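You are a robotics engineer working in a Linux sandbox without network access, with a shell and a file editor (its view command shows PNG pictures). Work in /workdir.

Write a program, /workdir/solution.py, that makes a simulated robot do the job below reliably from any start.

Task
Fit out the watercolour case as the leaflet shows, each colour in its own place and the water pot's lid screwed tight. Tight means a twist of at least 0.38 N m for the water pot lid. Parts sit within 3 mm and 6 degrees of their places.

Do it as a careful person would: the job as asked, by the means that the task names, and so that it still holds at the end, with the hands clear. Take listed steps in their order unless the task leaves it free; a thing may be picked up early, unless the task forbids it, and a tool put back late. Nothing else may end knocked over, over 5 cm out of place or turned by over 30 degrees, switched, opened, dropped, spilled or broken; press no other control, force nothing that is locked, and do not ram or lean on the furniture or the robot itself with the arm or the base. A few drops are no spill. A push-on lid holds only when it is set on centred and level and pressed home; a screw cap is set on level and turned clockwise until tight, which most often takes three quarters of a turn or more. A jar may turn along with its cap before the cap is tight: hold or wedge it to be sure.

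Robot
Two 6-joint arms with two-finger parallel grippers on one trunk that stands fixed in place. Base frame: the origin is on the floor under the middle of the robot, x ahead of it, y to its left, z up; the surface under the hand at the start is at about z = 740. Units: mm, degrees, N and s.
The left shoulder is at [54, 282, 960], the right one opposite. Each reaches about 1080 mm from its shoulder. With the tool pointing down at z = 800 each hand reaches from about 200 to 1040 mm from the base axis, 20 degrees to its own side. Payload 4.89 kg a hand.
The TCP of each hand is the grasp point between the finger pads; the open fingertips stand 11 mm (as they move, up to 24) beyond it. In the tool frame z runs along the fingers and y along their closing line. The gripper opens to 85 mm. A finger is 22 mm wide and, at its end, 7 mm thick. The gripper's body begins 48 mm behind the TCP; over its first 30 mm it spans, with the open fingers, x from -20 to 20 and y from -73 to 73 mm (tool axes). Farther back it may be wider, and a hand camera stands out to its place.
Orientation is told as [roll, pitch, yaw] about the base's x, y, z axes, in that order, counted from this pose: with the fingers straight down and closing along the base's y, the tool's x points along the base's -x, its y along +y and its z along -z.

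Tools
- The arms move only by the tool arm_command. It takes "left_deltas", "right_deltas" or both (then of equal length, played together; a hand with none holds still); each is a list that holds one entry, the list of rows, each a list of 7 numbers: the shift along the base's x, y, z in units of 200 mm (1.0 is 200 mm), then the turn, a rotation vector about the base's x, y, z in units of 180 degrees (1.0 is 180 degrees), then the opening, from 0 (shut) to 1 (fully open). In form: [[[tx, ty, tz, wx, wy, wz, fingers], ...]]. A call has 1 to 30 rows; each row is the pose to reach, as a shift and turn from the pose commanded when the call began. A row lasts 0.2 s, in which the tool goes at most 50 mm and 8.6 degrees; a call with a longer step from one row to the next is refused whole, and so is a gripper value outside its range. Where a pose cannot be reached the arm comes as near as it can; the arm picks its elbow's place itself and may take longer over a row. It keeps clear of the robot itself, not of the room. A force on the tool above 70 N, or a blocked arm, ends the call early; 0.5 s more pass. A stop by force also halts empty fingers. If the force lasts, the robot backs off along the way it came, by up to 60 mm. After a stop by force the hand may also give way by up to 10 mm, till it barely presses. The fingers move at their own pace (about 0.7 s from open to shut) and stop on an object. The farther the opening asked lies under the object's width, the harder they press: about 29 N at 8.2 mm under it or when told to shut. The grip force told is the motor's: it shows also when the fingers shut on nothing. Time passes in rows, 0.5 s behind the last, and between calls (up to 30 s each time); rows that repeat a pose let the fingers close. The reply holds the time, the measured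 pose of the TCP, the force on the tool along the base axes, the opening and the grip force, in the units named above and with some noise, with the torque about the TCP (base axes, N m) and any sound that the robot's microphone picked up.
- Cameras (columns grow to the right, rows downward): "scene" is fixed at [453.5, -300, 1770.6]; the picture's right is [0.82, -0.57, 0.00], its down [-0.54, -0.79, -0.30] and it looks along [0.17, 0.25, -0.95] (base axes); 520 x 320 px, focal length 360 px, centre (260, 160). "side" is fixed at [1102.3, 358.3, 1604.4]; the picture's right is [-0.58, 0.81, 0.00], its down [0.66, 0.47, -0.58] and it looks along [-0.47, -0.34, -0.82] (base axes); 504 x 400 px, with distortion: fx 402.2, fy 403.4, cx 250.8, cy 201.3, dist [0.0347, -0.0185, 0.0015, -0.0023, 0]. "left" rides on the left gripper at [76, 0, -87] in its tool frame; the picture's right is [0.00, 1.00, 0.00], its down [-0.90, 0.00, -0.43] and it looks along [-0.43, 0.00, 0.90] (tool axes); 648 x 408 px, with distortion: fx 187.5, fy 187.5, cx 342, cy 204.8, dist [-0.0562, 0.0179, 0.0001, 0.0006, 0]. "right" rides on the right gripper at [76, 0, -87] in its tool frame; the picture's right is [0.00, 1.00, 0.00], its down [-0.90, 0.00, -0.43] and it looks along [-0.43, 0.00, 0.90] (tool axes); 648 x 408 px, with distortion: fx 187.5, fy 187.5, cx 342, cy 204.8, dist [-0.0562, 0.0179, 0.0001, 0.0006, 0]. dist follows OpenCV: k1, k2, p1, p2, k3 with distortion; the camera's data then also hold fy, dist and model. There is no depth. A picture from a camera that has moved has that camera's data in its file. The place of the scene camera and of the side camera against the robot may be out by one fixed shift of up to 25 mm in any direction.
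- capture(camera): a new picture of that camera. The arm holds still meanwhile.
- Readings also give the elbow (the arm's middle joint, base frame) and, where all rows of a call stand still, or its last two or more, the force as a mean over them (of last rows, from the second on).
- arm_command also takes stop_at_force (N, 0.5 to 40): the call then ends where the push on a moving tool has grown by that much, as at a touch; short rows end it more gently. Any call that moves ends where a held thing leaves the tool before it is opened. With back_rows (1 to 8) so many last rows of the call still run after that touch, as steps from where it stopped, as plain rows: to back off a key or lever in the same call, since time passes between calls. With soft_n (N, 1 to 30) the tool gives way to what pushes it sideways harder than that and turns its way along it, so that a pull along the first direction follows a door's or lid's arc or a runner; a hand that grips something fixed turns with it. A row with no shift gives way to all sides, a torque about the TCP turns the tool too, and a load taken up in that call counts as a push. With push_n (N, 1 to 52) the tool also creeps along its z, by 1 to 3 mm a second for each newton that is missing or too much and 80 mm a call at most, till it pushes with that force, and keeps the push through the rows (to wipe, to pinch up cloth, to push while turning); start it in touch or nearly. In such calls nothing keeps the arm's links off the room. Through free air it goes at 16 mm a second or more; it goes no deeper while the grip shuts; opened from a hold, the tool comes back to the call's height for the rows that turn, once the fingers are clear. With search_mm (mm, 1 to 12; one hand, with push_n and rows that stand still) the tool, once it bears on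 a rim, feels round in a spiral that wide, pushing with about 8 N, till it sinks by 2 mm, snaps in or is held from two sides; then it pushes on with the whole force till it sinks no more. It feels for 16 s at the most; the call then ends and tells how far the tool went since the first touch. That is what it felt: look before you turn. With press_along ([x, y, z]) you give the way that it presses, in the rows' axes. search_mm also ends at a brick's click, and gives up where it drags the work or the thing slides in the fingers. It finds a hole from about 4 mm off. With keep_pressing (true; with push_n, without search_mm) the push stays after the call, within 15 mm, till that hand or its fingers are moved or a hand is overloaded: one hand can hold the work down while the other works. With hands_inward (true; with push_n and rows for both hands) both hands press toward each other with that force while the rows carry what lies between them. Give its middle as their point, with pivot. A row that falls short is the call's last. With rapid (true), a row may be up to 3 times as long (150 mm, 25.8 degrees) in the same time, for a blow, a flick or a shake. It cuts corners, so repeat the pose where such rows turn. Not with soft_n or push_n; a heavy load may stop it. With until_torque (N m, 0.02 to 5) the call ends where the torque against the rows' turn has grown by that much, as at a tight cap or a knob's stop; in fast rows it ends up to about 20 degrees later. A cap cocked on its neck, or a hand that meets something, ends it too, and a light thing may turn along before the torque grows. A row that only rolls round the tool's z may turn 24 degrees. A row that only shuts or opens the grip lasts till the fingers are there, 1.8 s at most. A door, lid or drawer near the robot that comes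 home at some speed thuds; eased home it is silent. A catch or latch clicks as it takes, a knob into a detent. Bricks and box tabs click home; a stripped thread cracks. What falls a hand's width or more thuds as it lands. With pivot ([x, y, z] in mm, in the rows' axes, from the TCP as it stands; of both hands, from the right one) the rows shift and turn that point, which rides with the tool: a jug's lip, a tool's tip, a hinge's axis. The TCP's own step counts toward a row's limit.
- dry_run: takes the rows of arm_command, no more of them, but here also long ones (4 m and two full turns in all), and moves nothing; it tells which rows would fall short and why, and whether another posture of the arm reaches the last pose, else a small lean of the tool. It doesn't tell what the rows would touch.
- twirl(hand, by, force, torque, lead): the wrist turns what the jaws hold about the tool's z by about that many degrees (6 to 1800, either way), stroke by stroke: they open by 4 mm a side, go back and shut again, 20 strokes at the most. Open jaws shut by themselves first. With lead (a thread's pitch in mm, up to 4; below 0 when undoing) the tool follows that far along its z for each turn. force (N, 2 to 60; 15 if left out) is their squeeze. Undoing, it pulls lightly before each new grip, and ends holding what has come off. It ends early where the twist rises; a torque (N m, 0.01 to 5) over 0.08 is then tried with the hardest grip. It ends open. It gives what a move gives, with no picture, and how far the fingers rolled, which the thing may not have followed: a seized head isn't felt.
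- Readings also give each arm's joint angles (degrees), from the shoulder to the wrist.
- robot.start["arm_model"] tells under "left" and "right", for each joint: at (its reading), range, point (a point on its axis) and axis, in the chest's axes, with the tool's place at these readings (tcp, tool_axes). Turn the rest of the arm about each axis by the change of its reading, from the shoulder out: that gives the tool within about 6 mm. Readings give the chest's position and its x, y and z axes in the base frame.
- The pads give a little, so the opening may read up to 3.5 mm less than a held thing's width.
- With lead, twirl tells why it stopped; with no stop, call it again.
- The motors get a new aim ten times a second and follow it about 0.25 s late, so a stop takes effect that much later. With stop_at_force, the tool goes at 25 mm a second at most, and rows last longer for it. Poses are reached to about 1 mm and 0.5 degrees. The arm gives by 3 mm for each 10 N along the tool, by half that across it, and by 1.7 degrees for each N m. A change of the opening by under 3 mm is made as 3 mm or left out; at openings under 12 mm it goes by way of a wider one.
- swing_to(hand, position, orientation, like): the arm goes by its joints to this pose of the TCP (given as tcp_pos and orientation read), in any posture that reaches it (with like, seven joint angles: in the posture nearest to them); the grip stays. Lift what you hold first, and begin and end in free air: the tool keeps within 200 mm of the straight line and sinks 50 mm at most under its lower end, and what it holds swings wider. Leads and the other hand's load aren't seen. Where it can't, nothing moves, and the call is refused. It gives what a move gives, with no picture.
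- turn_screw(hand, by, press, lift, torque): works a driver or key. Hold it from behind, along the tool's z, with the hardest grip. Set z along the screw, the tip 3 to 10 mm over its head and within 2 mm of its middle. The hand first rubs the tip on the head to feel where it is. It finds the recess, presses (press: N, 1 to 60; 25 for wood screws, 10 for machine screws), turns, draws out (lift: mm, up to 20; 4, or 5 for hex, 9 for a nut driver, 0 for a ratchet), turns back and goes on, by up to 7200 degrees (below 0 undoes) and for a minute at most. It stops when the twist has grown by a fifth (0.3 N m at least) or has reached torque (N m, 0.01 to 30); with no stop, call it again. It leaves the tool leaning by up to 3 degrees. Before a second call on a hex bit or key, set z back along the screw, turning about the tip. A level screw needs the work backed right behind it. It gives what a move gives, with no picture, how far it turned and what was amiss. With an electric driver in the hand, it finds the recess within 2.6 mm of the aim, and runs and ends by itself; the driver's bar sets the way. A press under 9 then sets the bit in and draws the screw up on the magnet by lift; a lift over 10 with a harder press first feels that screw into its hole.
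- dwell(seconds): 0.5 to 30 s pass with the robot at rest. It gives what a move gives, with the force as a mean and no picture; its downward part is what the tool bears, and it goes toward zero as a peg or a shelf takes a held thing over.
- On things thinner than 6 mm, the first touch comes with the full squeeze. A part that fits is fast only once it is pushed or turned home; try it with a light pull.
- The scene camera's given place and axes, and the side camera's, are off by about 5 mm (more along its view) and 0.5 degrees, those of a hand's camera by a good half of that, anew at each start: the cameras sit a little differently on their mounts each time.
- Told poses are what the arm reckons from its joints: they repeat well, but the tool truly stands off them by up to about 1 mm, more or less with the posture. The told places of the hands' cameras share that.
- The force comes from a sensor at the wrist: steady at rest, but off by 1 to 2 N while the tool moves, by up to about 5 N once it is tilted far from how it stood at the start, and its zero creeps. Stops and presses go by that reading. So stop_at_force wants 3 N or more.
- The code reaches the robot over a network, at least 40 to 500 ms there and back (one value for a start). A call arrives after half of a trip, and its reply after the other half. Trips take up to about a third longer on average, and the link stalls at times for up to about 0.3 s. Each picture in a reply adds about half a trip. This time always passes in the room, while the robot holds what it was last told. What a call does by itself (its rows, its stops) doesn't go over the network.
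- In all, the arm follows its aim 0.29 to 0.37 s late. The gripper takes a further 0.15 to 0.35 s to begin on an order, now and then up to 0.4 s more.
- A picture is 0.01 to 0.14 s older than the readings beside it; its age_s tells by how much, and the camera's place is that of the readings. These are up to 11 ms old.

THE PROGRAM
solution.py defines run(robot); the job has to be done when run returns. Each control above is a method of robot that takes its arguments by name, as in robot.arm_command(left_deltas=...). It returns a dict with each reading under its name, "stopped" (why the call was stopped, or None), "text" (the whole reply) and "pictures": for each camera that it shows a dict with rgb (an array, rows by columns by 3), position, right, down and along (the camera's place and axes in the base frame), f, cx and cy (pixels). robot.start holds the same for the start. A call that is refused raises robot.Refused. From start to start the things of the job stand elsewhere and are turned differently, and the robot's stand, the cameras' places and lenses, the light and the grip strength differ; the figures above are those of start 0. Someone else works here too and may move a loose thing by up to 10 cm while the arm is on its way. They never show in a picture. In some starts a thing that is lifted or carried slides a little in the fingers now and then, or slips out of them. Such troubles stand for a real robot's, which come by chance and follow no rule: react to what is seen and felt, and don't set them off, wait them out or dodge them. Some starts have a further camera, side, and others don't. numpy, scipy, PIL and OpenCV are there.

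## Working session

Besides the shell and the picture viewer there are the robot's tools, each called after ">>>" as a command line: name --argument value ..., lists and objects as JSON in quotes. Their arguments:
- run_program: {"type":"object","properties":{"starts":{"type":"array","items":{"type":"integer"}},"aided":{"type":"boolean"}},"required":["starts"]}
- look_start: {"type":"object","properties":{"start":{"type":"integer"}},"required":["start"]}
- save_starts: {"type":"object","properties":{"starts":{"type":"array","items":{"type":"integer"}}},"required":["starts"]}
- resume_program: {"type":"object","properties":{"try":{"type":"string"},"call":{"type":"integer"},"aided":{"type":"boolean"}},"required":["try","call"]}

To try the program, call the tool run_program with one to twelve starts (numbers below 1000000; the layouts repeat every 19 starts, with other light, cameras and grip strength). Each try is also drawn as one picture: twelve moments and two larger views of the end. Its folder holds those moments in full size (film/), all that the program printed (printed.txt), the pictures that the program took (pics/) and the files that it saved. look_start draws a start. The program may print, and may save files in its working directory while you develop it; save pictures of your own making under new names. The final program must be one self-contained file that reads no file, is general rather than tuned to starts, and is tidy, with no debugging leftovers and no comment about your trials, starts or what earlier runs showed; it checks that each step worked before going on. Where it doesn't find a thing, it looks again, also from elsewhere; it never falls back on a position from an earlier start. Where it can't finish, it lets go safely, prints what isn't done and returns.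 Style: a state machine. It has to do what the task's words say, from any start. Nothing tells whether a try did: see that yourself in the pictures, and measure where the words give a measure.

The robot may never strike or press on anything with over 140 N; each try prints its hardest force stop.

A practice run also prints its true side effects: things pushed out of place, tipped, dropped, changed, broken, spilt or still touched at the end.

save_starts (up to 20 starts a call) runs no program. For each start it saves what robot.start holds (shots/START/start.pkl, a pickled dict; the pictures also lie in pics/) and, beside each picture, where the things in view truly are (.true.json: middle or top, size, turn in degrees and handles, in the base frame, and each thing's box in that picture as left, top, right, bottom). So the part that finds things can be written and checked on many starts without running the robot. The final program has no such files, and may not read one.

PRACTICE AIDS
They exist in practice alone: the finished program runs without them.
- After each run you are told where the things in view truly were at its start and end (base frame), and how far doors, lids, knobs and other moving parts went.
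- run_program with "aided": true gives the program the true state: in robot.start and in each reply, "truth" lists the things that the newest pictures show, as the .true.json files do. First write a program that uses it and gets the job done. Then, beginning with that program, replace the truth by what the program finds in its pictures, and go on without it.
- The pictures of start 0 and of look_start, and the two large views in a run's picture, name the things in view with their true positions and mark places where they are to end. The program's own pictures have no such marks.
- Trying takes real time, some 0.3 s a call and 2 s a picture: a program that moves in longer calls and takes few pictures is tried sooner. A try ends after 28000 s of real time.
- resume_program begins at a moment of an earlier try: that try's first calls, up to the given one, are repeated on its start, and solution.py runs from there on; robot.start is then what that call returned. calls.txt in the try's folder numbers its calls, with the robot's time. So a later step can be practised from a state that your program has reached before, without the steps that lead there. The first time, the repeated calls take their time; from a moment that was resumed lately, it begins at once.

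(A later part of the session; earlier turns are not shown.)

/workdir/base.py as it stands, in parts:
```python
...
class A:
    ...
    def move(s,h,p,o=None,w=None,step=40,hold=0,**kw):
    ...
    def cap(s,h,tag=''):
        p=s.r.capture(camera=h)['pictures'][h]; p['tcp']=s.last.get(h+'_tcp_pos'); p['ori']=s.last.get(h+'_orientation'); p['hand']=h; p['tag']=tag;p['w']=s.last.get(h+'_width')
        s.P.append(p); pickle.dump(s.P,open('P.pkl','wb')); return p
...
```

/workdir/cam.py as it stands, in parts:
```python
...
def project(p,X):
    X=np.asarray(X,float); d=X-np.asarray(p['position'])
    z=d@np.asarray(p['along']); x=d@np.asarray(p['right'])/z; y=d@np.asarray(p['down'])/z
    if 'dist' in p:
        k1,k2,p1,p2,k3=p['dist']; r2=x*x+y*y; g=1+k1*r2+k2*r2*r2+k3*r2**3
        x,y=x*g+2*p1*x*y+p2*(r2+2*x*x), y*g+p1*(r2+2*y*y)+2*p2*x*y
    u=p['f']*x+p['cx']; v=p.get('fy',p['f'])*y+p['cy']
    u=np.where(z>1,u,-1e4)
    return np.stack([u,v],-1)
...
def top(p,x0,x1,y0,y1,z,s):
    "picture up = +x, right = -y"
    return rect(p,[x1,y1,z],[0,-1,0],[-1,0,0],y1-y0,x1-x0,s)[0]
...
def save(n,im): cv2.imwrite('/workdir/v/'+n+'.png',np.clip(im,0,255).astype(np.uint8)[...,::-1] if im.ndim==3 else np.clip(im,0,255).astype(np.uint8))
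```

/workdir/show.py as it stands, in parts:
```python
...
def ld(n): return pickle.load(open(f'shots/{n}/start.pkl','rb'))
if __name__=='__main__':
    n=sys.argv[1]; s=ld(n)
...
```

View /workdir/v/a.png

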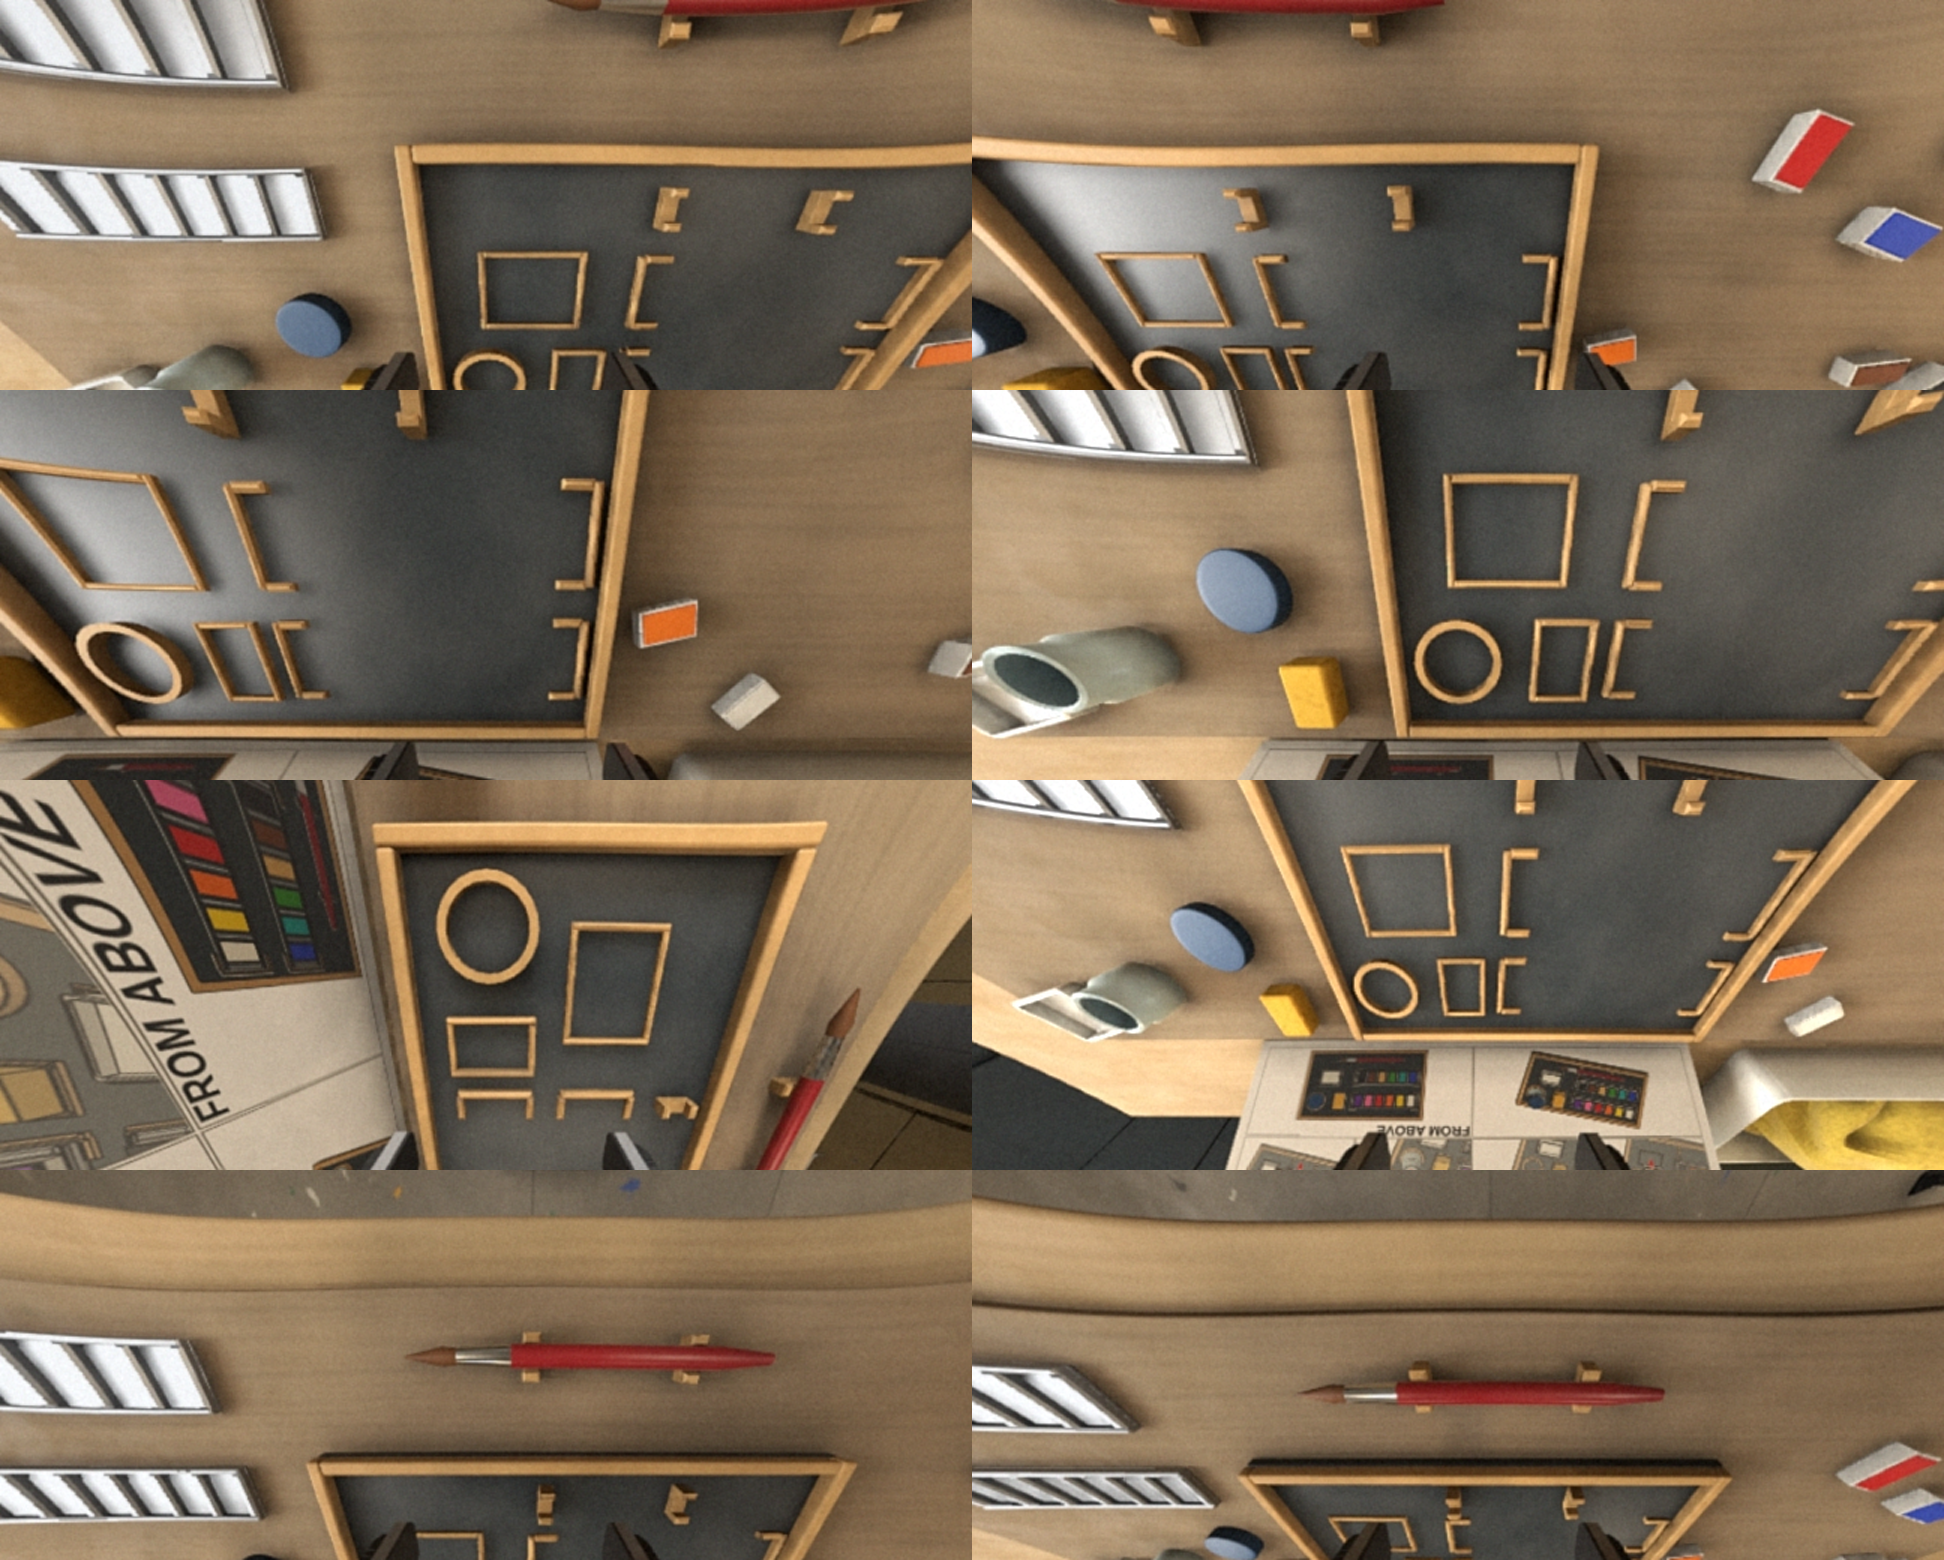

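View /workdir/v/b.png

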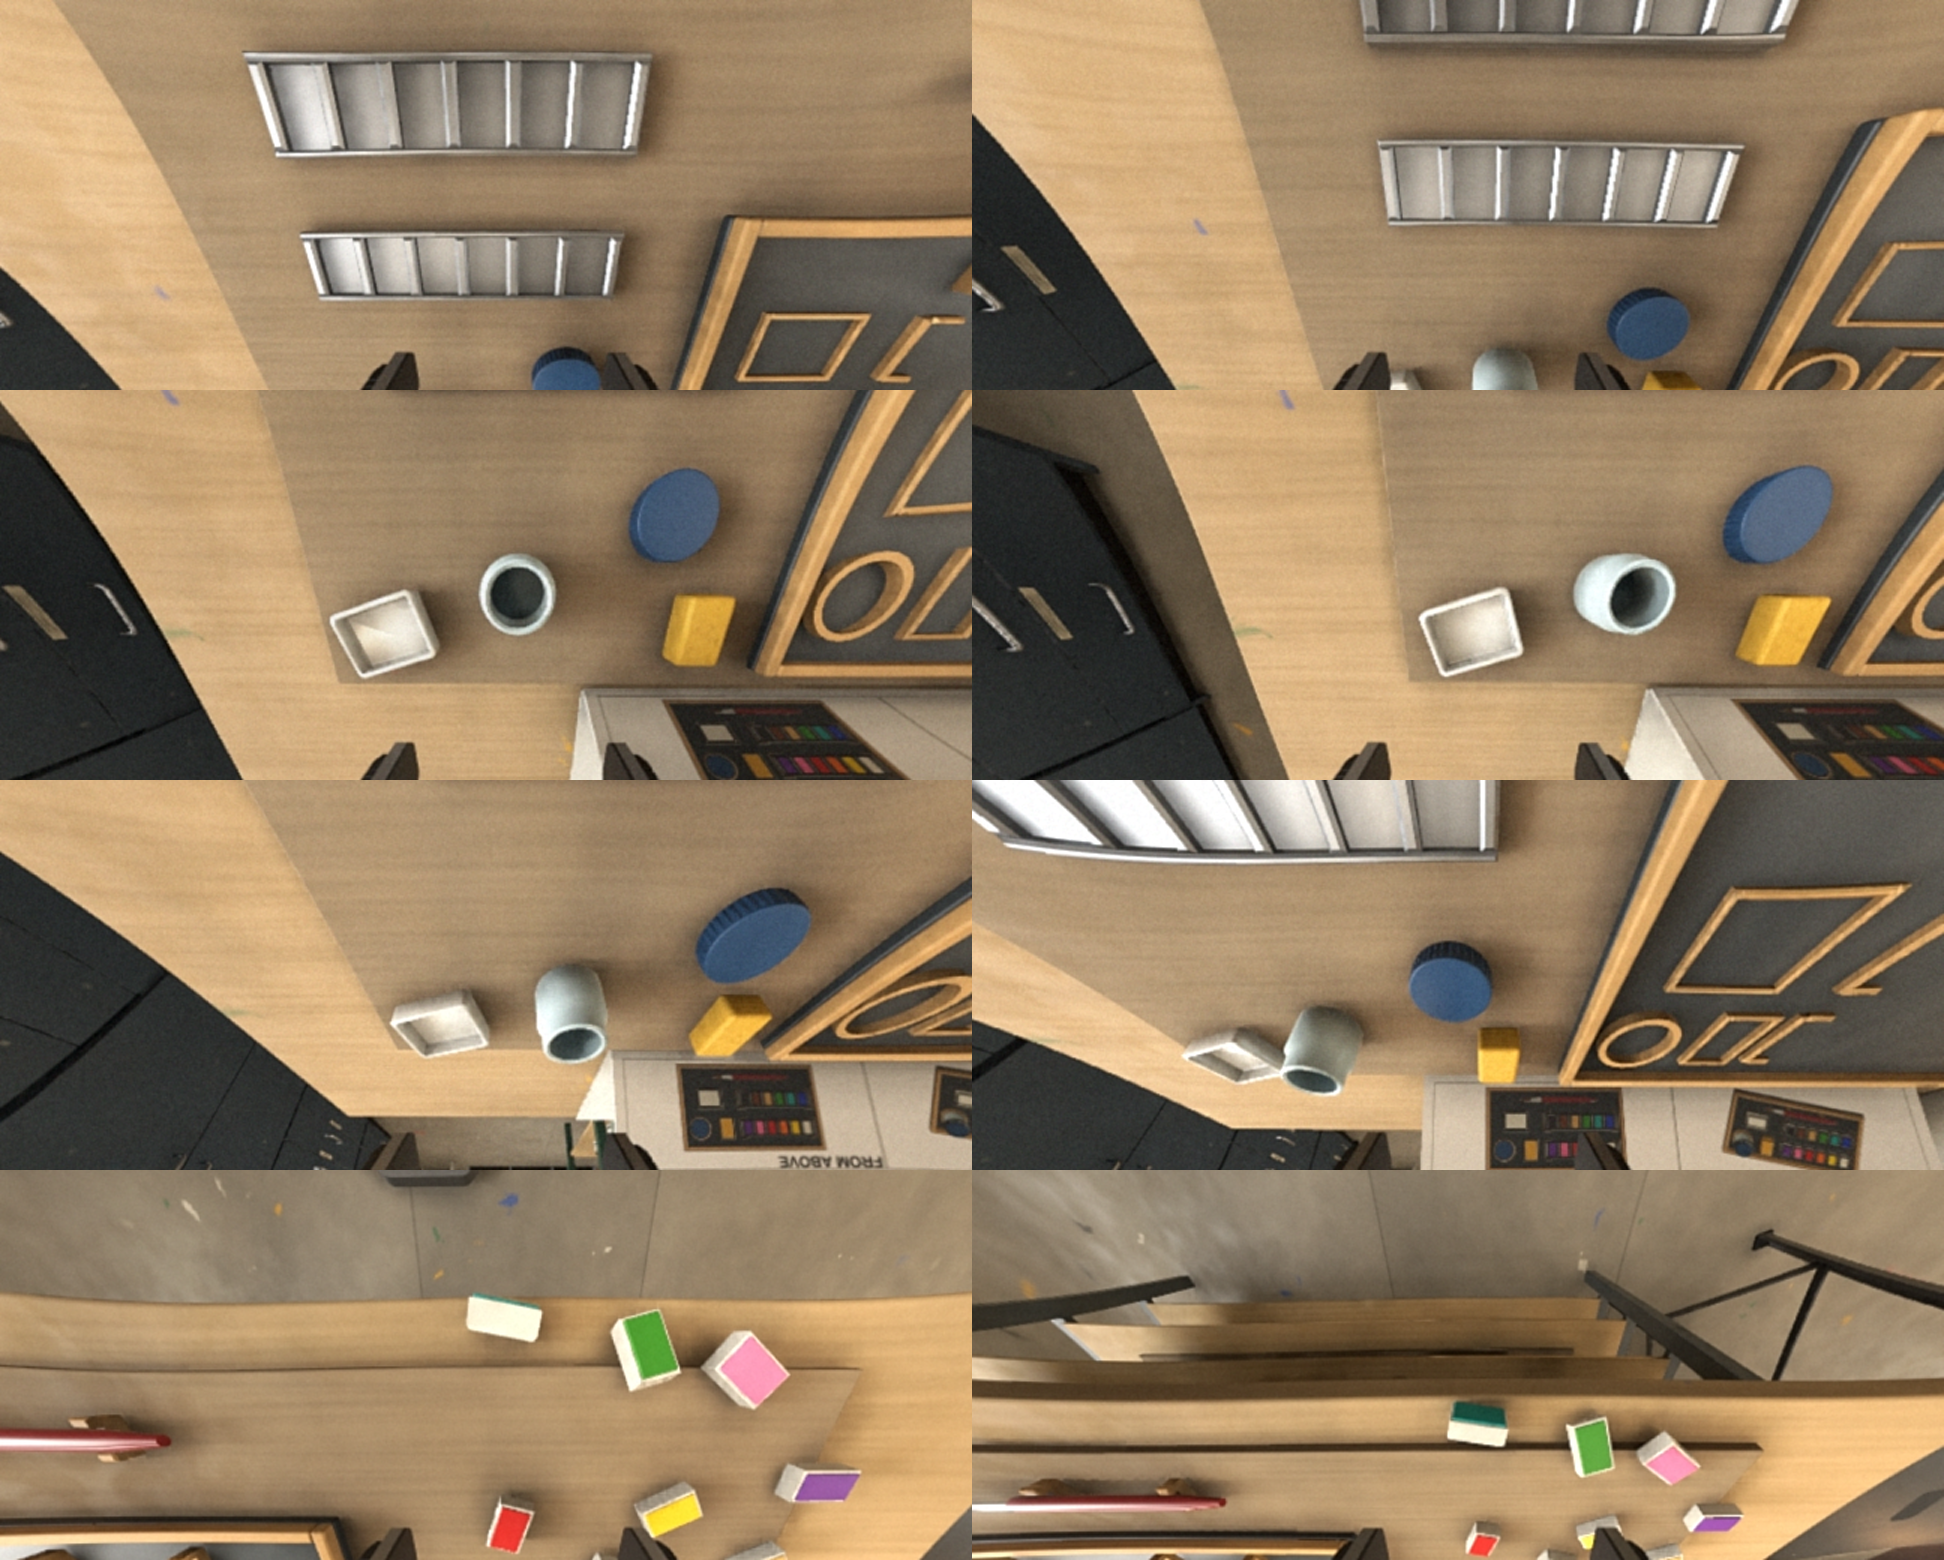

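```bash
cd /workdir; cat > grid.py <<'E'
from cam import *
def gtop(p,x0,x1,y0,y1,z,s,c=(0,0),step=10):
    im=top(p,x0+c[0],x1+c[0],y0+c[1],y1+c[1],z,s).copy()
    for x in range(int(np.ceil(x0/step))*step,int(x1)+1,step):
        v=int(round((x1-x)*s)); cv2.line(im,(0,v),(8,v),(0,255,0),1); cv2.putText(im,str(x),(9,v+4),0,.35,(0,255,255),1)
        for y in range(int(np.ceil(y0/step))*step,int(y1)+1,step): cv2.circle(im,(int(round((y1-y)*s)),v),1,(0,255,0),-1)
    for y in range(int(np.ceil(y0/step))*step,int(y1)+1,step):
        u=int(round((y1-y)*s)); cv2.putText(im,str(y),(u-12,10),0,.33,(0,255,255),1)
    return im
E
python3 - <<'E'
import pickle,cv2,numpy as np
from grid import *
P=pickle.load(open('runs/003_start0/P.pkl','rb'))
c=(765,-60)
a=np.hstack([gtop(P[3],-100,100,20,165,760,5,c),gtop(P[5],-100,100,-165,30,760,5,c)])
save('a',a)
E
```

```text
(no output)
```

View /workdir/v/a.png

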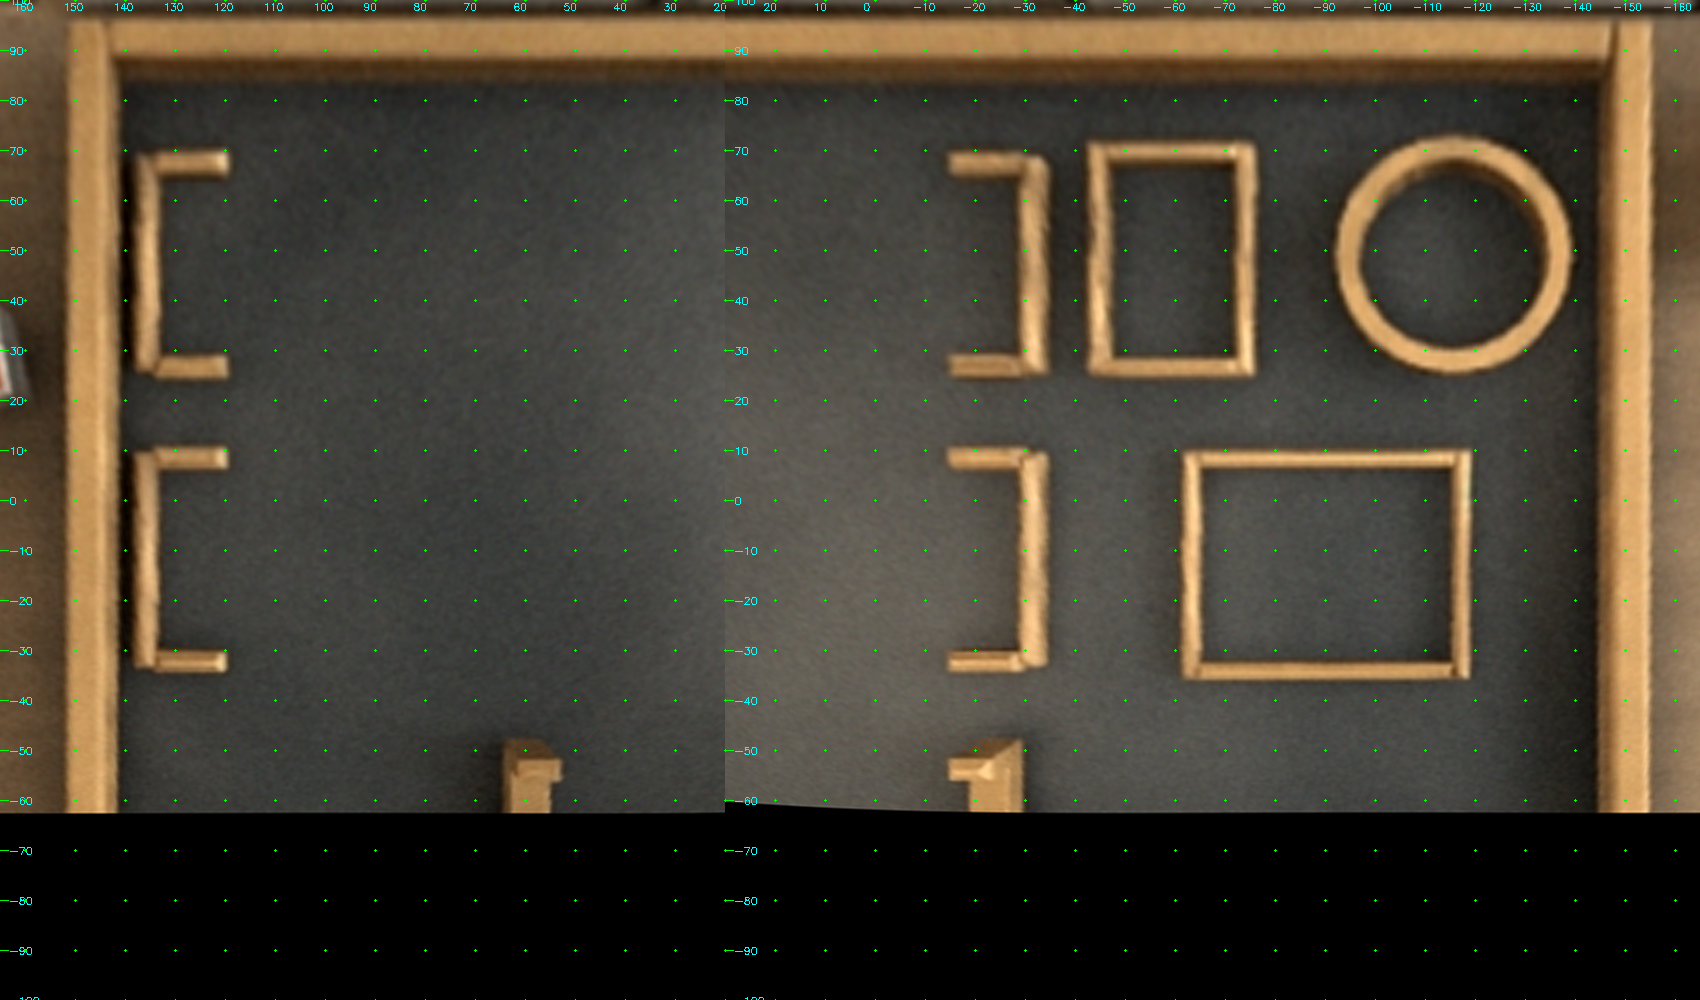

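```bash
cd /workdir; cat > fit0.py <<'E'
import numpy as np, cv2, pickle
from scipy.spatial.transform import Rotation as Rot
from scipy.optimize import least_squares
from scipy.ndimage import map_coordinates
from cam import *
def corr(p,d):
    A=np.array([p['right'],p['down'],p['along']],float).T
    U,_,Vt=np.linalg.svd(A); A=U@Vt
    q=dict(p); q['position']=np.asarray(p['position'])+A@d[:3]
    B=A@Rot.from_rotvec(d[3:6],degrees=True).as_matrix(); q['right'],q['down'],q['along']=B.T
    return q
def norm(p,X):
    d=X-p['position']; z=d@p['along']; return np.stack([d@p['right']/z,d@p['down']/z],-1),z
def box(x0,x1,y0,y1,z0,z1): return np.array([[x,y,z] for x in(x0,x1) for y in(y0,y1) for z in(z0,z1)],float)
def sil(p,V,parts,gap=3.0,margin=2.5):
    "samples on the outline of a union of convex parts (index lists into V)"
    N,z=norm(p,V); hulls=[]; S=[]
    for k,ix in enumerate(parts):
        if z[ix].min()<20: hulls.append(None); continue
        h=np.asarray(ix)[cv2.convexHull(N[ix].astype(np.float32),returnPoints=False).ravel()]; hulls.append(h)
        for i,j in zip(h,np.roll(h,-1)):
            L=np.linalg.norm(N[i]-N[j])*p['f']; n=int(min(L,600)/gap)
            if len(ix)>8: n=max(n,1)
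            for t in (np.arange(n)+.5)/max(n,1): S.append((i,j,t,k))
    S=np.array(S); I,J,T,K=S[:,0].astype(int),S[:,1].astype(int),S[:,2:3],S[:,3].astype(int)
    X=V[I]*(1-T)+V[J]*T; e=V[J]-V[I]; e/=np.linalg.norm(e,axis=1,keepdims=True)
    uv=project(p,X); t=project(p,X+.05*e)-uv; t/=np.linalg.norm(t,axis=1,keepdims=True)+1e-12; nn=np.c_[t[:,1],-t[:,0]]
    n0,_=norm(p,X); out=n0+nn*margin/p['f']; ok=(uv[:,0]>30)&(uv[:,0]<618)&(uv[:,1]>6)&(uv[:,1]<228)&(np.linalg.norm(n0,axis=1)<1.35)
    for k,h in enumerate(hulls):
        if h is None: continue
        a=N[h]; b=np.roll(a,-1,0)-a
        for q in (out,n0+nn*.3/p['f']):
            ins=((b[None,:,0]*(q[:,None,1]-a[None,:,1])-b[None,:,1]*(q[:,None,0]-a[None,:,0]))>0).all(1)
            ok&=~(ins&(K!=k))
    return I[ok],J[ok],T[ok],uv[ok],nn[ok]
def edges(F,uv,nn,rng,thr,signed=True):
    s=np.arange(-rng-1,rng+1.01,.5); t=np.c_[-nn[:,1],nn[:,0]]
    Q=uv[:,None,None]+s[None,:,None,None]*nn[:,None,None]+np.array([-1,0,1.])[None,None,:,None]*t[:,None,None]
    Fs=F if F.ndim==3 else F[...,None]
    pr=np.stack([map_coordinates(Fs[...,c],[Q[...,1],Q[...,0]],order=1,mode='nearest').mean(2) for c in range(Fs.shape[2])],-1)
    g=pr[:,:-2]-pr[:,2:]; g=g[...,0] if signed else np.linalg.norm(g,axis=-1); s=s[1:-1]
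    k=np.argmax((g*np.exp(-.5*(s/(rng*.8))**2))[:,1:-1],1)+1; r=np.arange(len(k))
    for _ in range(2): k=np.clip(k+(g[r,k+1]>g[r,k])-1*(g[r,k-1]>g[r,k]),1,len(s)-2)
    a,b,c=g[r,k-1],g[r,k],g[r,k+1]; ok=(b>thr)&(b>=a)&(b>=c)
    off=s[k]+.5*np.clip(.5*(a-c)/np.minimum(a-2*b+c,-1e-6),-1,1)
    return off,ok
def draw(p,uv,off,nn,ok,s=3):
    im=cv2.resize(p['rgb'][:260],None,fx=s,fy=s,interpolation=cv2.INTER_CUBIC)
    for u,o,n,k in zip(uv,off,nn,ok):
        cv2.circle(im,tuple(np.round((u+.5)*s-.5).astype(int)),1,(0,255,0) if k and abs(o)<.7 else (255,0,0),-1)
    return im
E
cat > casegeo.py <<'E'
from fit0 import *
P=pickle.load(open('runs/003_start0/P.pkl','rb'))
ids=list(range(14))+[19]
G=dict(fz=6.,wi=84.,li=145.,xa=47.,xb=-12.,ry=53.,rl=81.5,rw=19.2,bt=3.8,bl=14.,bh=11.,be=21.5,
 sx=47.,sy=-58.,sl=20.,sw=12.5,st=3.5,sh=11.,dx=-14.,dy=-89.,dl=25.5,dw=20.,dt=3.,dh=11.,px=47.,py=-113.,pi=19.,po=23.,ph=20.,
 f1=-21.,f2=62.,fx=-62.,fw=10.,ft=4.,fh=20.,fo=6.,fH=30.,dz=0.,bias=0.)
names=list(G)
def model(g):
    B=[];fz=g['fz']
    for s in(1,-1):
        B.append(box(s*g['wi'],s*(g['wi']+30),-153,153,fz,22)); B.append(box(-92,92,s*g['li'],s*(g['li']+30),fz,22))
        for x in(g['xa'],g['xb']):
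            y=g['ry']+s*g['rl']; B.append(box(x-g['be'],x+g['be'],y,y+s*g['bt'],fz,g['bh']))
            for q in(1,-1): B.append(box(x+q*g['rw'],x+q*(g['rw']+g['bt']),y,y-s*g['bl'],fz,g['bh']))
        for x,y,a,b,t,h in((g['sx'],g['sy'],g['sl'],g['sw'],g['st'],g['sh']),(g['dx'],g['dy'],g['dw'],g['dl'],g['dt'],g['dh'])):
            B.append(box(x+s*a,x+s*(a+t),y-b-t,y+b+t,fz,h)); B.append(box(x-a-t,x+a+t,y+s*b,y+s*(b+t),fz,h))
    for y in(g['f1'],g['f2']):
        B.append(box(g['fx']-g['fw'],g['fx']+g['fw'],y-g['ft'],y+g['ft'],fz,g['fh']))
        for s in(1,-1): B.append(box(g['fx']+s*g['fo'],g['fx']+s*g['fw'],y-g['ft'],y+g['ft'],fz,g['fH']))
    for k in range(16):
        B.append(np.array([[g['px']+r*np.cos(a),g['py']+r*np.sin(a),z] for a in(k*np.pi/8,(k+1)*np.pi/8) for r in(g['pi'],g['po']) for z in(fz,g['ph'])]))
    return np.vstack(B)+[765,-60,749+g['dz']]
if __name__=='__main__':
  x=np.r_[np.zeros(6),[G[k] for k in names],np.zeros(3*len(ids))]; x0=x.copy(); n=len(names)
  def un(x): return x[:6],dict(zip(names,x[6:6+n])),x[6+n:].reshape(-1,3)
  F={i:cv2.GaussianBlur(P[i]['rgb'][...,0].astype(np.float32)-.8*P[i]['rgb'][...,2],(0,0),.5) for i in ids}
  for rng in(7,5,4,3,2,2):
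    d,g,E=un(x); V=model(g); parts=np.arange(len(V)).reshape(-1,8); D=[]
    for k,i in enumerate(ids):
        q=corr(P[i],d); I,J,T,uv,nn=sil(q,V+E[k],parts)
        X=V[I]*(1-T)+V[J]*T-[765,-60,749]; m=(abs(X[:,0])<88)&(abs(X[:,1])<149); I,J,T,uv,nn=I[m],J[m],T[m],uv[m],nn[m]
        off,ok=edges(F[i],uv,nn,rng,5); D.append((I[ok],J[ok],T[ok],(uv+off[:,None]*nn)[ok],nn[ok]))
        if rng==2 and i in(0,5,8,11): save(f'c{i}',draw(P[i],uv,off,nn,ok))
    def res(x):
        d,g,E=un(x); V=model(g); r=[]
        for k,(i,(I,J,T,m,nn)) in enumerate(zip(ids,D)):
            r.append(((project(corr(P[i],d),V[I]*(1-T)+V[J]*T+E[k])-m)*nn).sum(1)+g['bias'])
        return np.r_[np.concatenate(r),(x-x0)[:6+n]*.05,E.ravel()*(3 if rng>3 else 1)]
    s=least_squares(res,x,loss='soft_l1',f_scale=.3,max_nfev=12); x=s.x; print(rng,len(s.fun),np.median(abs(s.fun)))
  d,g,E=un(x); print(d.round(2)); print({k:round(float(v),2) for k,v in g.items()}); print(E.round(2).T)
  pickle.dump((d,g,E),open('casegeo.pkl','wb'))
E
time python3 casegeo.py; python3 -c "
import cv2,numpy as np
cv2.imwrite('v/a.png',np.vstack([cv2.imread(f'v/c{i}.png') for i in (0,8)]))"
```

```text
7 9076 0.39670846891740374
5 9470 0.2854952056247295
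4 9428 0.2873971859786454
3 9512 0.28365638199456583
2 9428 0.2704427024386741
2 9464 0.2665145927756481
[ 1.64 -1.63 -6.83  0.29  0.06 -0.06]
{'fz': 14.8, 'wi': 86.67, 'li': 145.48, 'xa': 43.57, 'xb': -17.86, 'ry': 55.78, 'rl': 80.95, 'rw': 19.18, 'bt': 3.89, 'bl': 14.66, 'bh': 16.78, 'be': 22.03, 'sx': 44.56, 'sy': -56.31, 'sl': 20.76, 'sw': 13.62, 'st': 2.96, 'sh': 17.05, 'dx': -18.91, 'dy': -88.3, 'dl': 26.78, 'dw': 20.79, 'dt': 2.77, 'dh': 16.43, 'px': 44.79, 'py': -114.5, 'pi': 20.14, 'po': 23.82, 'ph': 19.81, 'f1': -20.02, 'f2': 60.24, 'fx': -65.94, 'fw': 9.96, 'ft': 4.09, 'fh': 19.16, 'fo': 6.12, 'fH': 26.09, 'dz': -5.31, 'bias': 0.21}
[[ 0.94  0.82  0.83  0.39  0.13  0.32 -1.45  0.54  1.5  -1.53  1.07  1.87
   0.12  0.11  0.01]
 [-0.17  0.02 -0.34 -0.1   0.08  0.21  0.03 -1.83 -2.22 -0.26  1.05  1.23
   0.14 -0.05  0.54]
 [-0.26 -0.01  0.17  0.68  0.2   0.1   0.3  -0.34 -0.28  0.57 -1.01 -1.32
  -0.96  1.04  0.05]]
real	0m13.071s
user	0m19.270s
sys	0m0.328s
```

View /workdir/v/a.png

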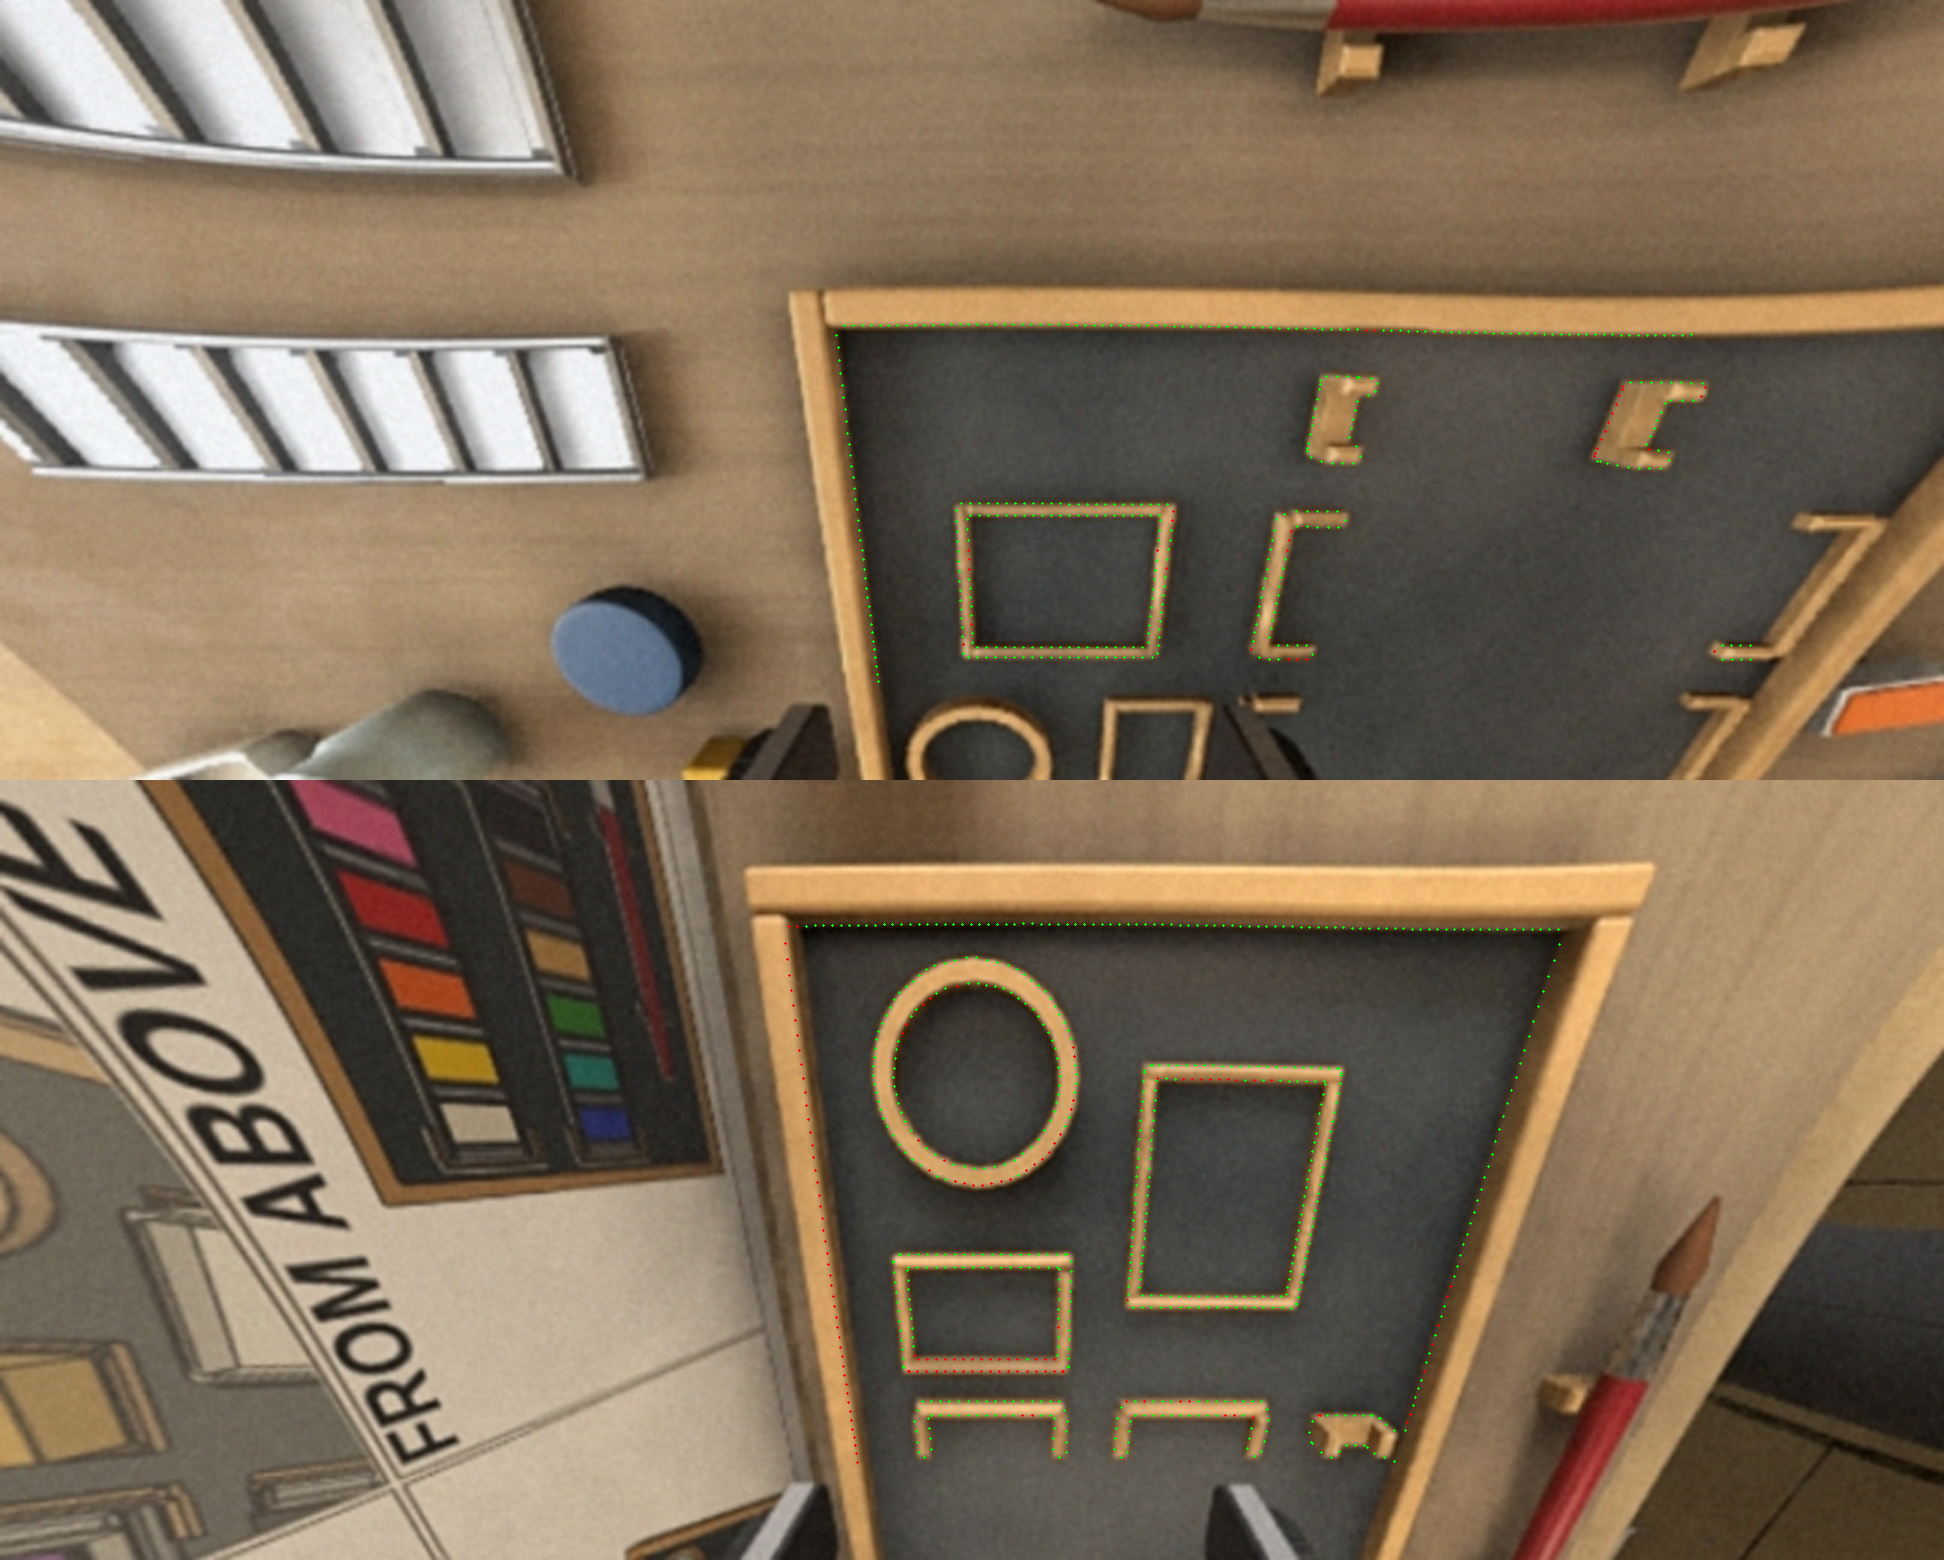

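```bash
cd /workdir; python3 - <<'E'
import re
s=open('casegeo.py').read()
s=s.replace("wi=84.,li=145.,","wi=84.,li=145.,wx=0.,wy=0.,wh=22.,wz=6.,")
s=s.replace("B.append(box(s*g['wi'],s*(g['wi']+30),-153,153,fz,22)); B.append(box(-92,92,s*g['li'],s*(g['li']+30),fz,22))","B.append(box(g['wx']+s*g['wi'],s*(g['wi']+30),-153,153,g['wz'],g['wh'])); B.append(box(-92,92,g['wy']+s*g['li'],s*(g['li']+30),g['wz'],g['wh']))")
s=s.replace("749+g['dz']","749").replace("E.ravel()*(3 if rng>3 else 1)","E.ravel()*(30 if rng>2 else 5)").replace("max_nfev=12","max_nfev=30,x_scale='jac'").replace("(7,5,4,3,2,2)","(7,5,5,4,3,3,2,2)")
open('casegeo.py','w').write(s)
E
time python3 casegeo.py
```

```text
7 9080 0.3545448466524138
5 9524 0.2897864381475043
5 9559 0.28504657710943426
4 8738 0.22891071664320187
3 9349 0.21480638672783636
3 9288 0.21478369332226727
2 9247 0.20381191803018003
2 9205 0.20378592935211604
[ 1.17 -0.5  -5.95  0.03  0.07 -0.03]
{'fz': 9.1, 'wi': 84.48, 'li': 145.21, 'wx': 0.49, 'wy': -0.33, 'wh': 16.87, 'wz': 9.37, 'xa': 45.57, 'xb': -15.62, 'ry': 55.3, 'rl': 80.91, 'rw': 19.16, 'bt': 3.74, 'bl': 14.59, 'bh': 12.21, 'be': 21.91, 'sx': 46.55, 'sy': -56.64, 'sl': 20.74, 'sw': 13.69, 'st': 2.82, 'sh': 12.8, 'dx': -16.64, 'dy': -88.53, 'dl': 26.73, 'dw': 20.75, 'dt': 2.74, 'dh': 11.54, 'px': 46.63, 'py': -114.55, 'pi': 19.94, 'po': 23.67, 'ph': 15.51, 'f1': -20.39, 'f2': 59.54, 'fx': -63.56, 'fw': 9.89, 'ft': 4.08, 'fh': 14.08, 'fo': 6.08, 'fH': 20.97, 'dz': 0.0, 'bias': 0.12}
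[[ 0.51  0.37  0.34  0.18 -0.13  0.08 -0.33 -0.06 -0.07  0.03  0.06 -0.03
  -0.04 -0.06 -0.07]
 [-0.41  0.01 -0.12  0.22  0.07 -0.   -0.16 -0.03  0.09 -0.3   0.02  0.07
   0.04 -0.18  0.24]
 [ 0.01  0.13  0.09 -0.34 -0.12 -0.3   0.47  0.01  0.07  0.33 -0.01 -0.13
  -0.29  0.4  -0.34]]
real	0m38.833s
user	0m59.574s
sys	0m0.359s
```

```bash
cd /workdir; cat base.py > solution.py; cat >> solution.py <<'E'
def run(robot):
    a=A(robot)
    a.move('left',[650,400,1050],[0,0,0])
    def touch(tag,x,y,w,z0,z1,yaw=0,h='right'):
        a.move(h,[x,y,z0+30],[0,0,yaw],w=w,hold=4)
        a.move(h,[x,y,z0])
        L=a.move(h,[x,y,z1],step=1.0,stop_at_force=4)
        D=robot.dwell(seconds=0.5)
        print('TOUCH',tag,w,L[h+'_width'],L[h+'_tcp_pos'],D[h+'_tcp_pos'],D[h+'_force'],L['stopped'])
        a.cap(h,tag)
        a.move(h,[x,y,z0+30])
    for w in (0,12,20,30,38,46,60,72,85):
        touch('mat',630,-205,w,780 if w<70 else 775,755,yaw=0 if w<50 else 90)
    touch('floor',780,-10,0,792,770)
    touch('wall',677,-150,0,800,775)
    touch('wall2',765,-209,0,800,775)
    touch('ring',811.6,-174.6+22,0,800,775)
    touch('dishrim',748.4,-148.5+28,0,800,775)
    touch('brk',749.4,-87.5,0,800,775)
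    touch('fork',701.4,-80.4,0,802,777,yaw=90)
    touch('rail',700,-345+13,0,790,770)
    a.move('right',[765,-290,850])
    touch('table',700,-520,0,775,750)
    a.move('right',[765,-500,900])
    touch('dish',834,-445,0,795,770)
E
```

```text
(no output)
```

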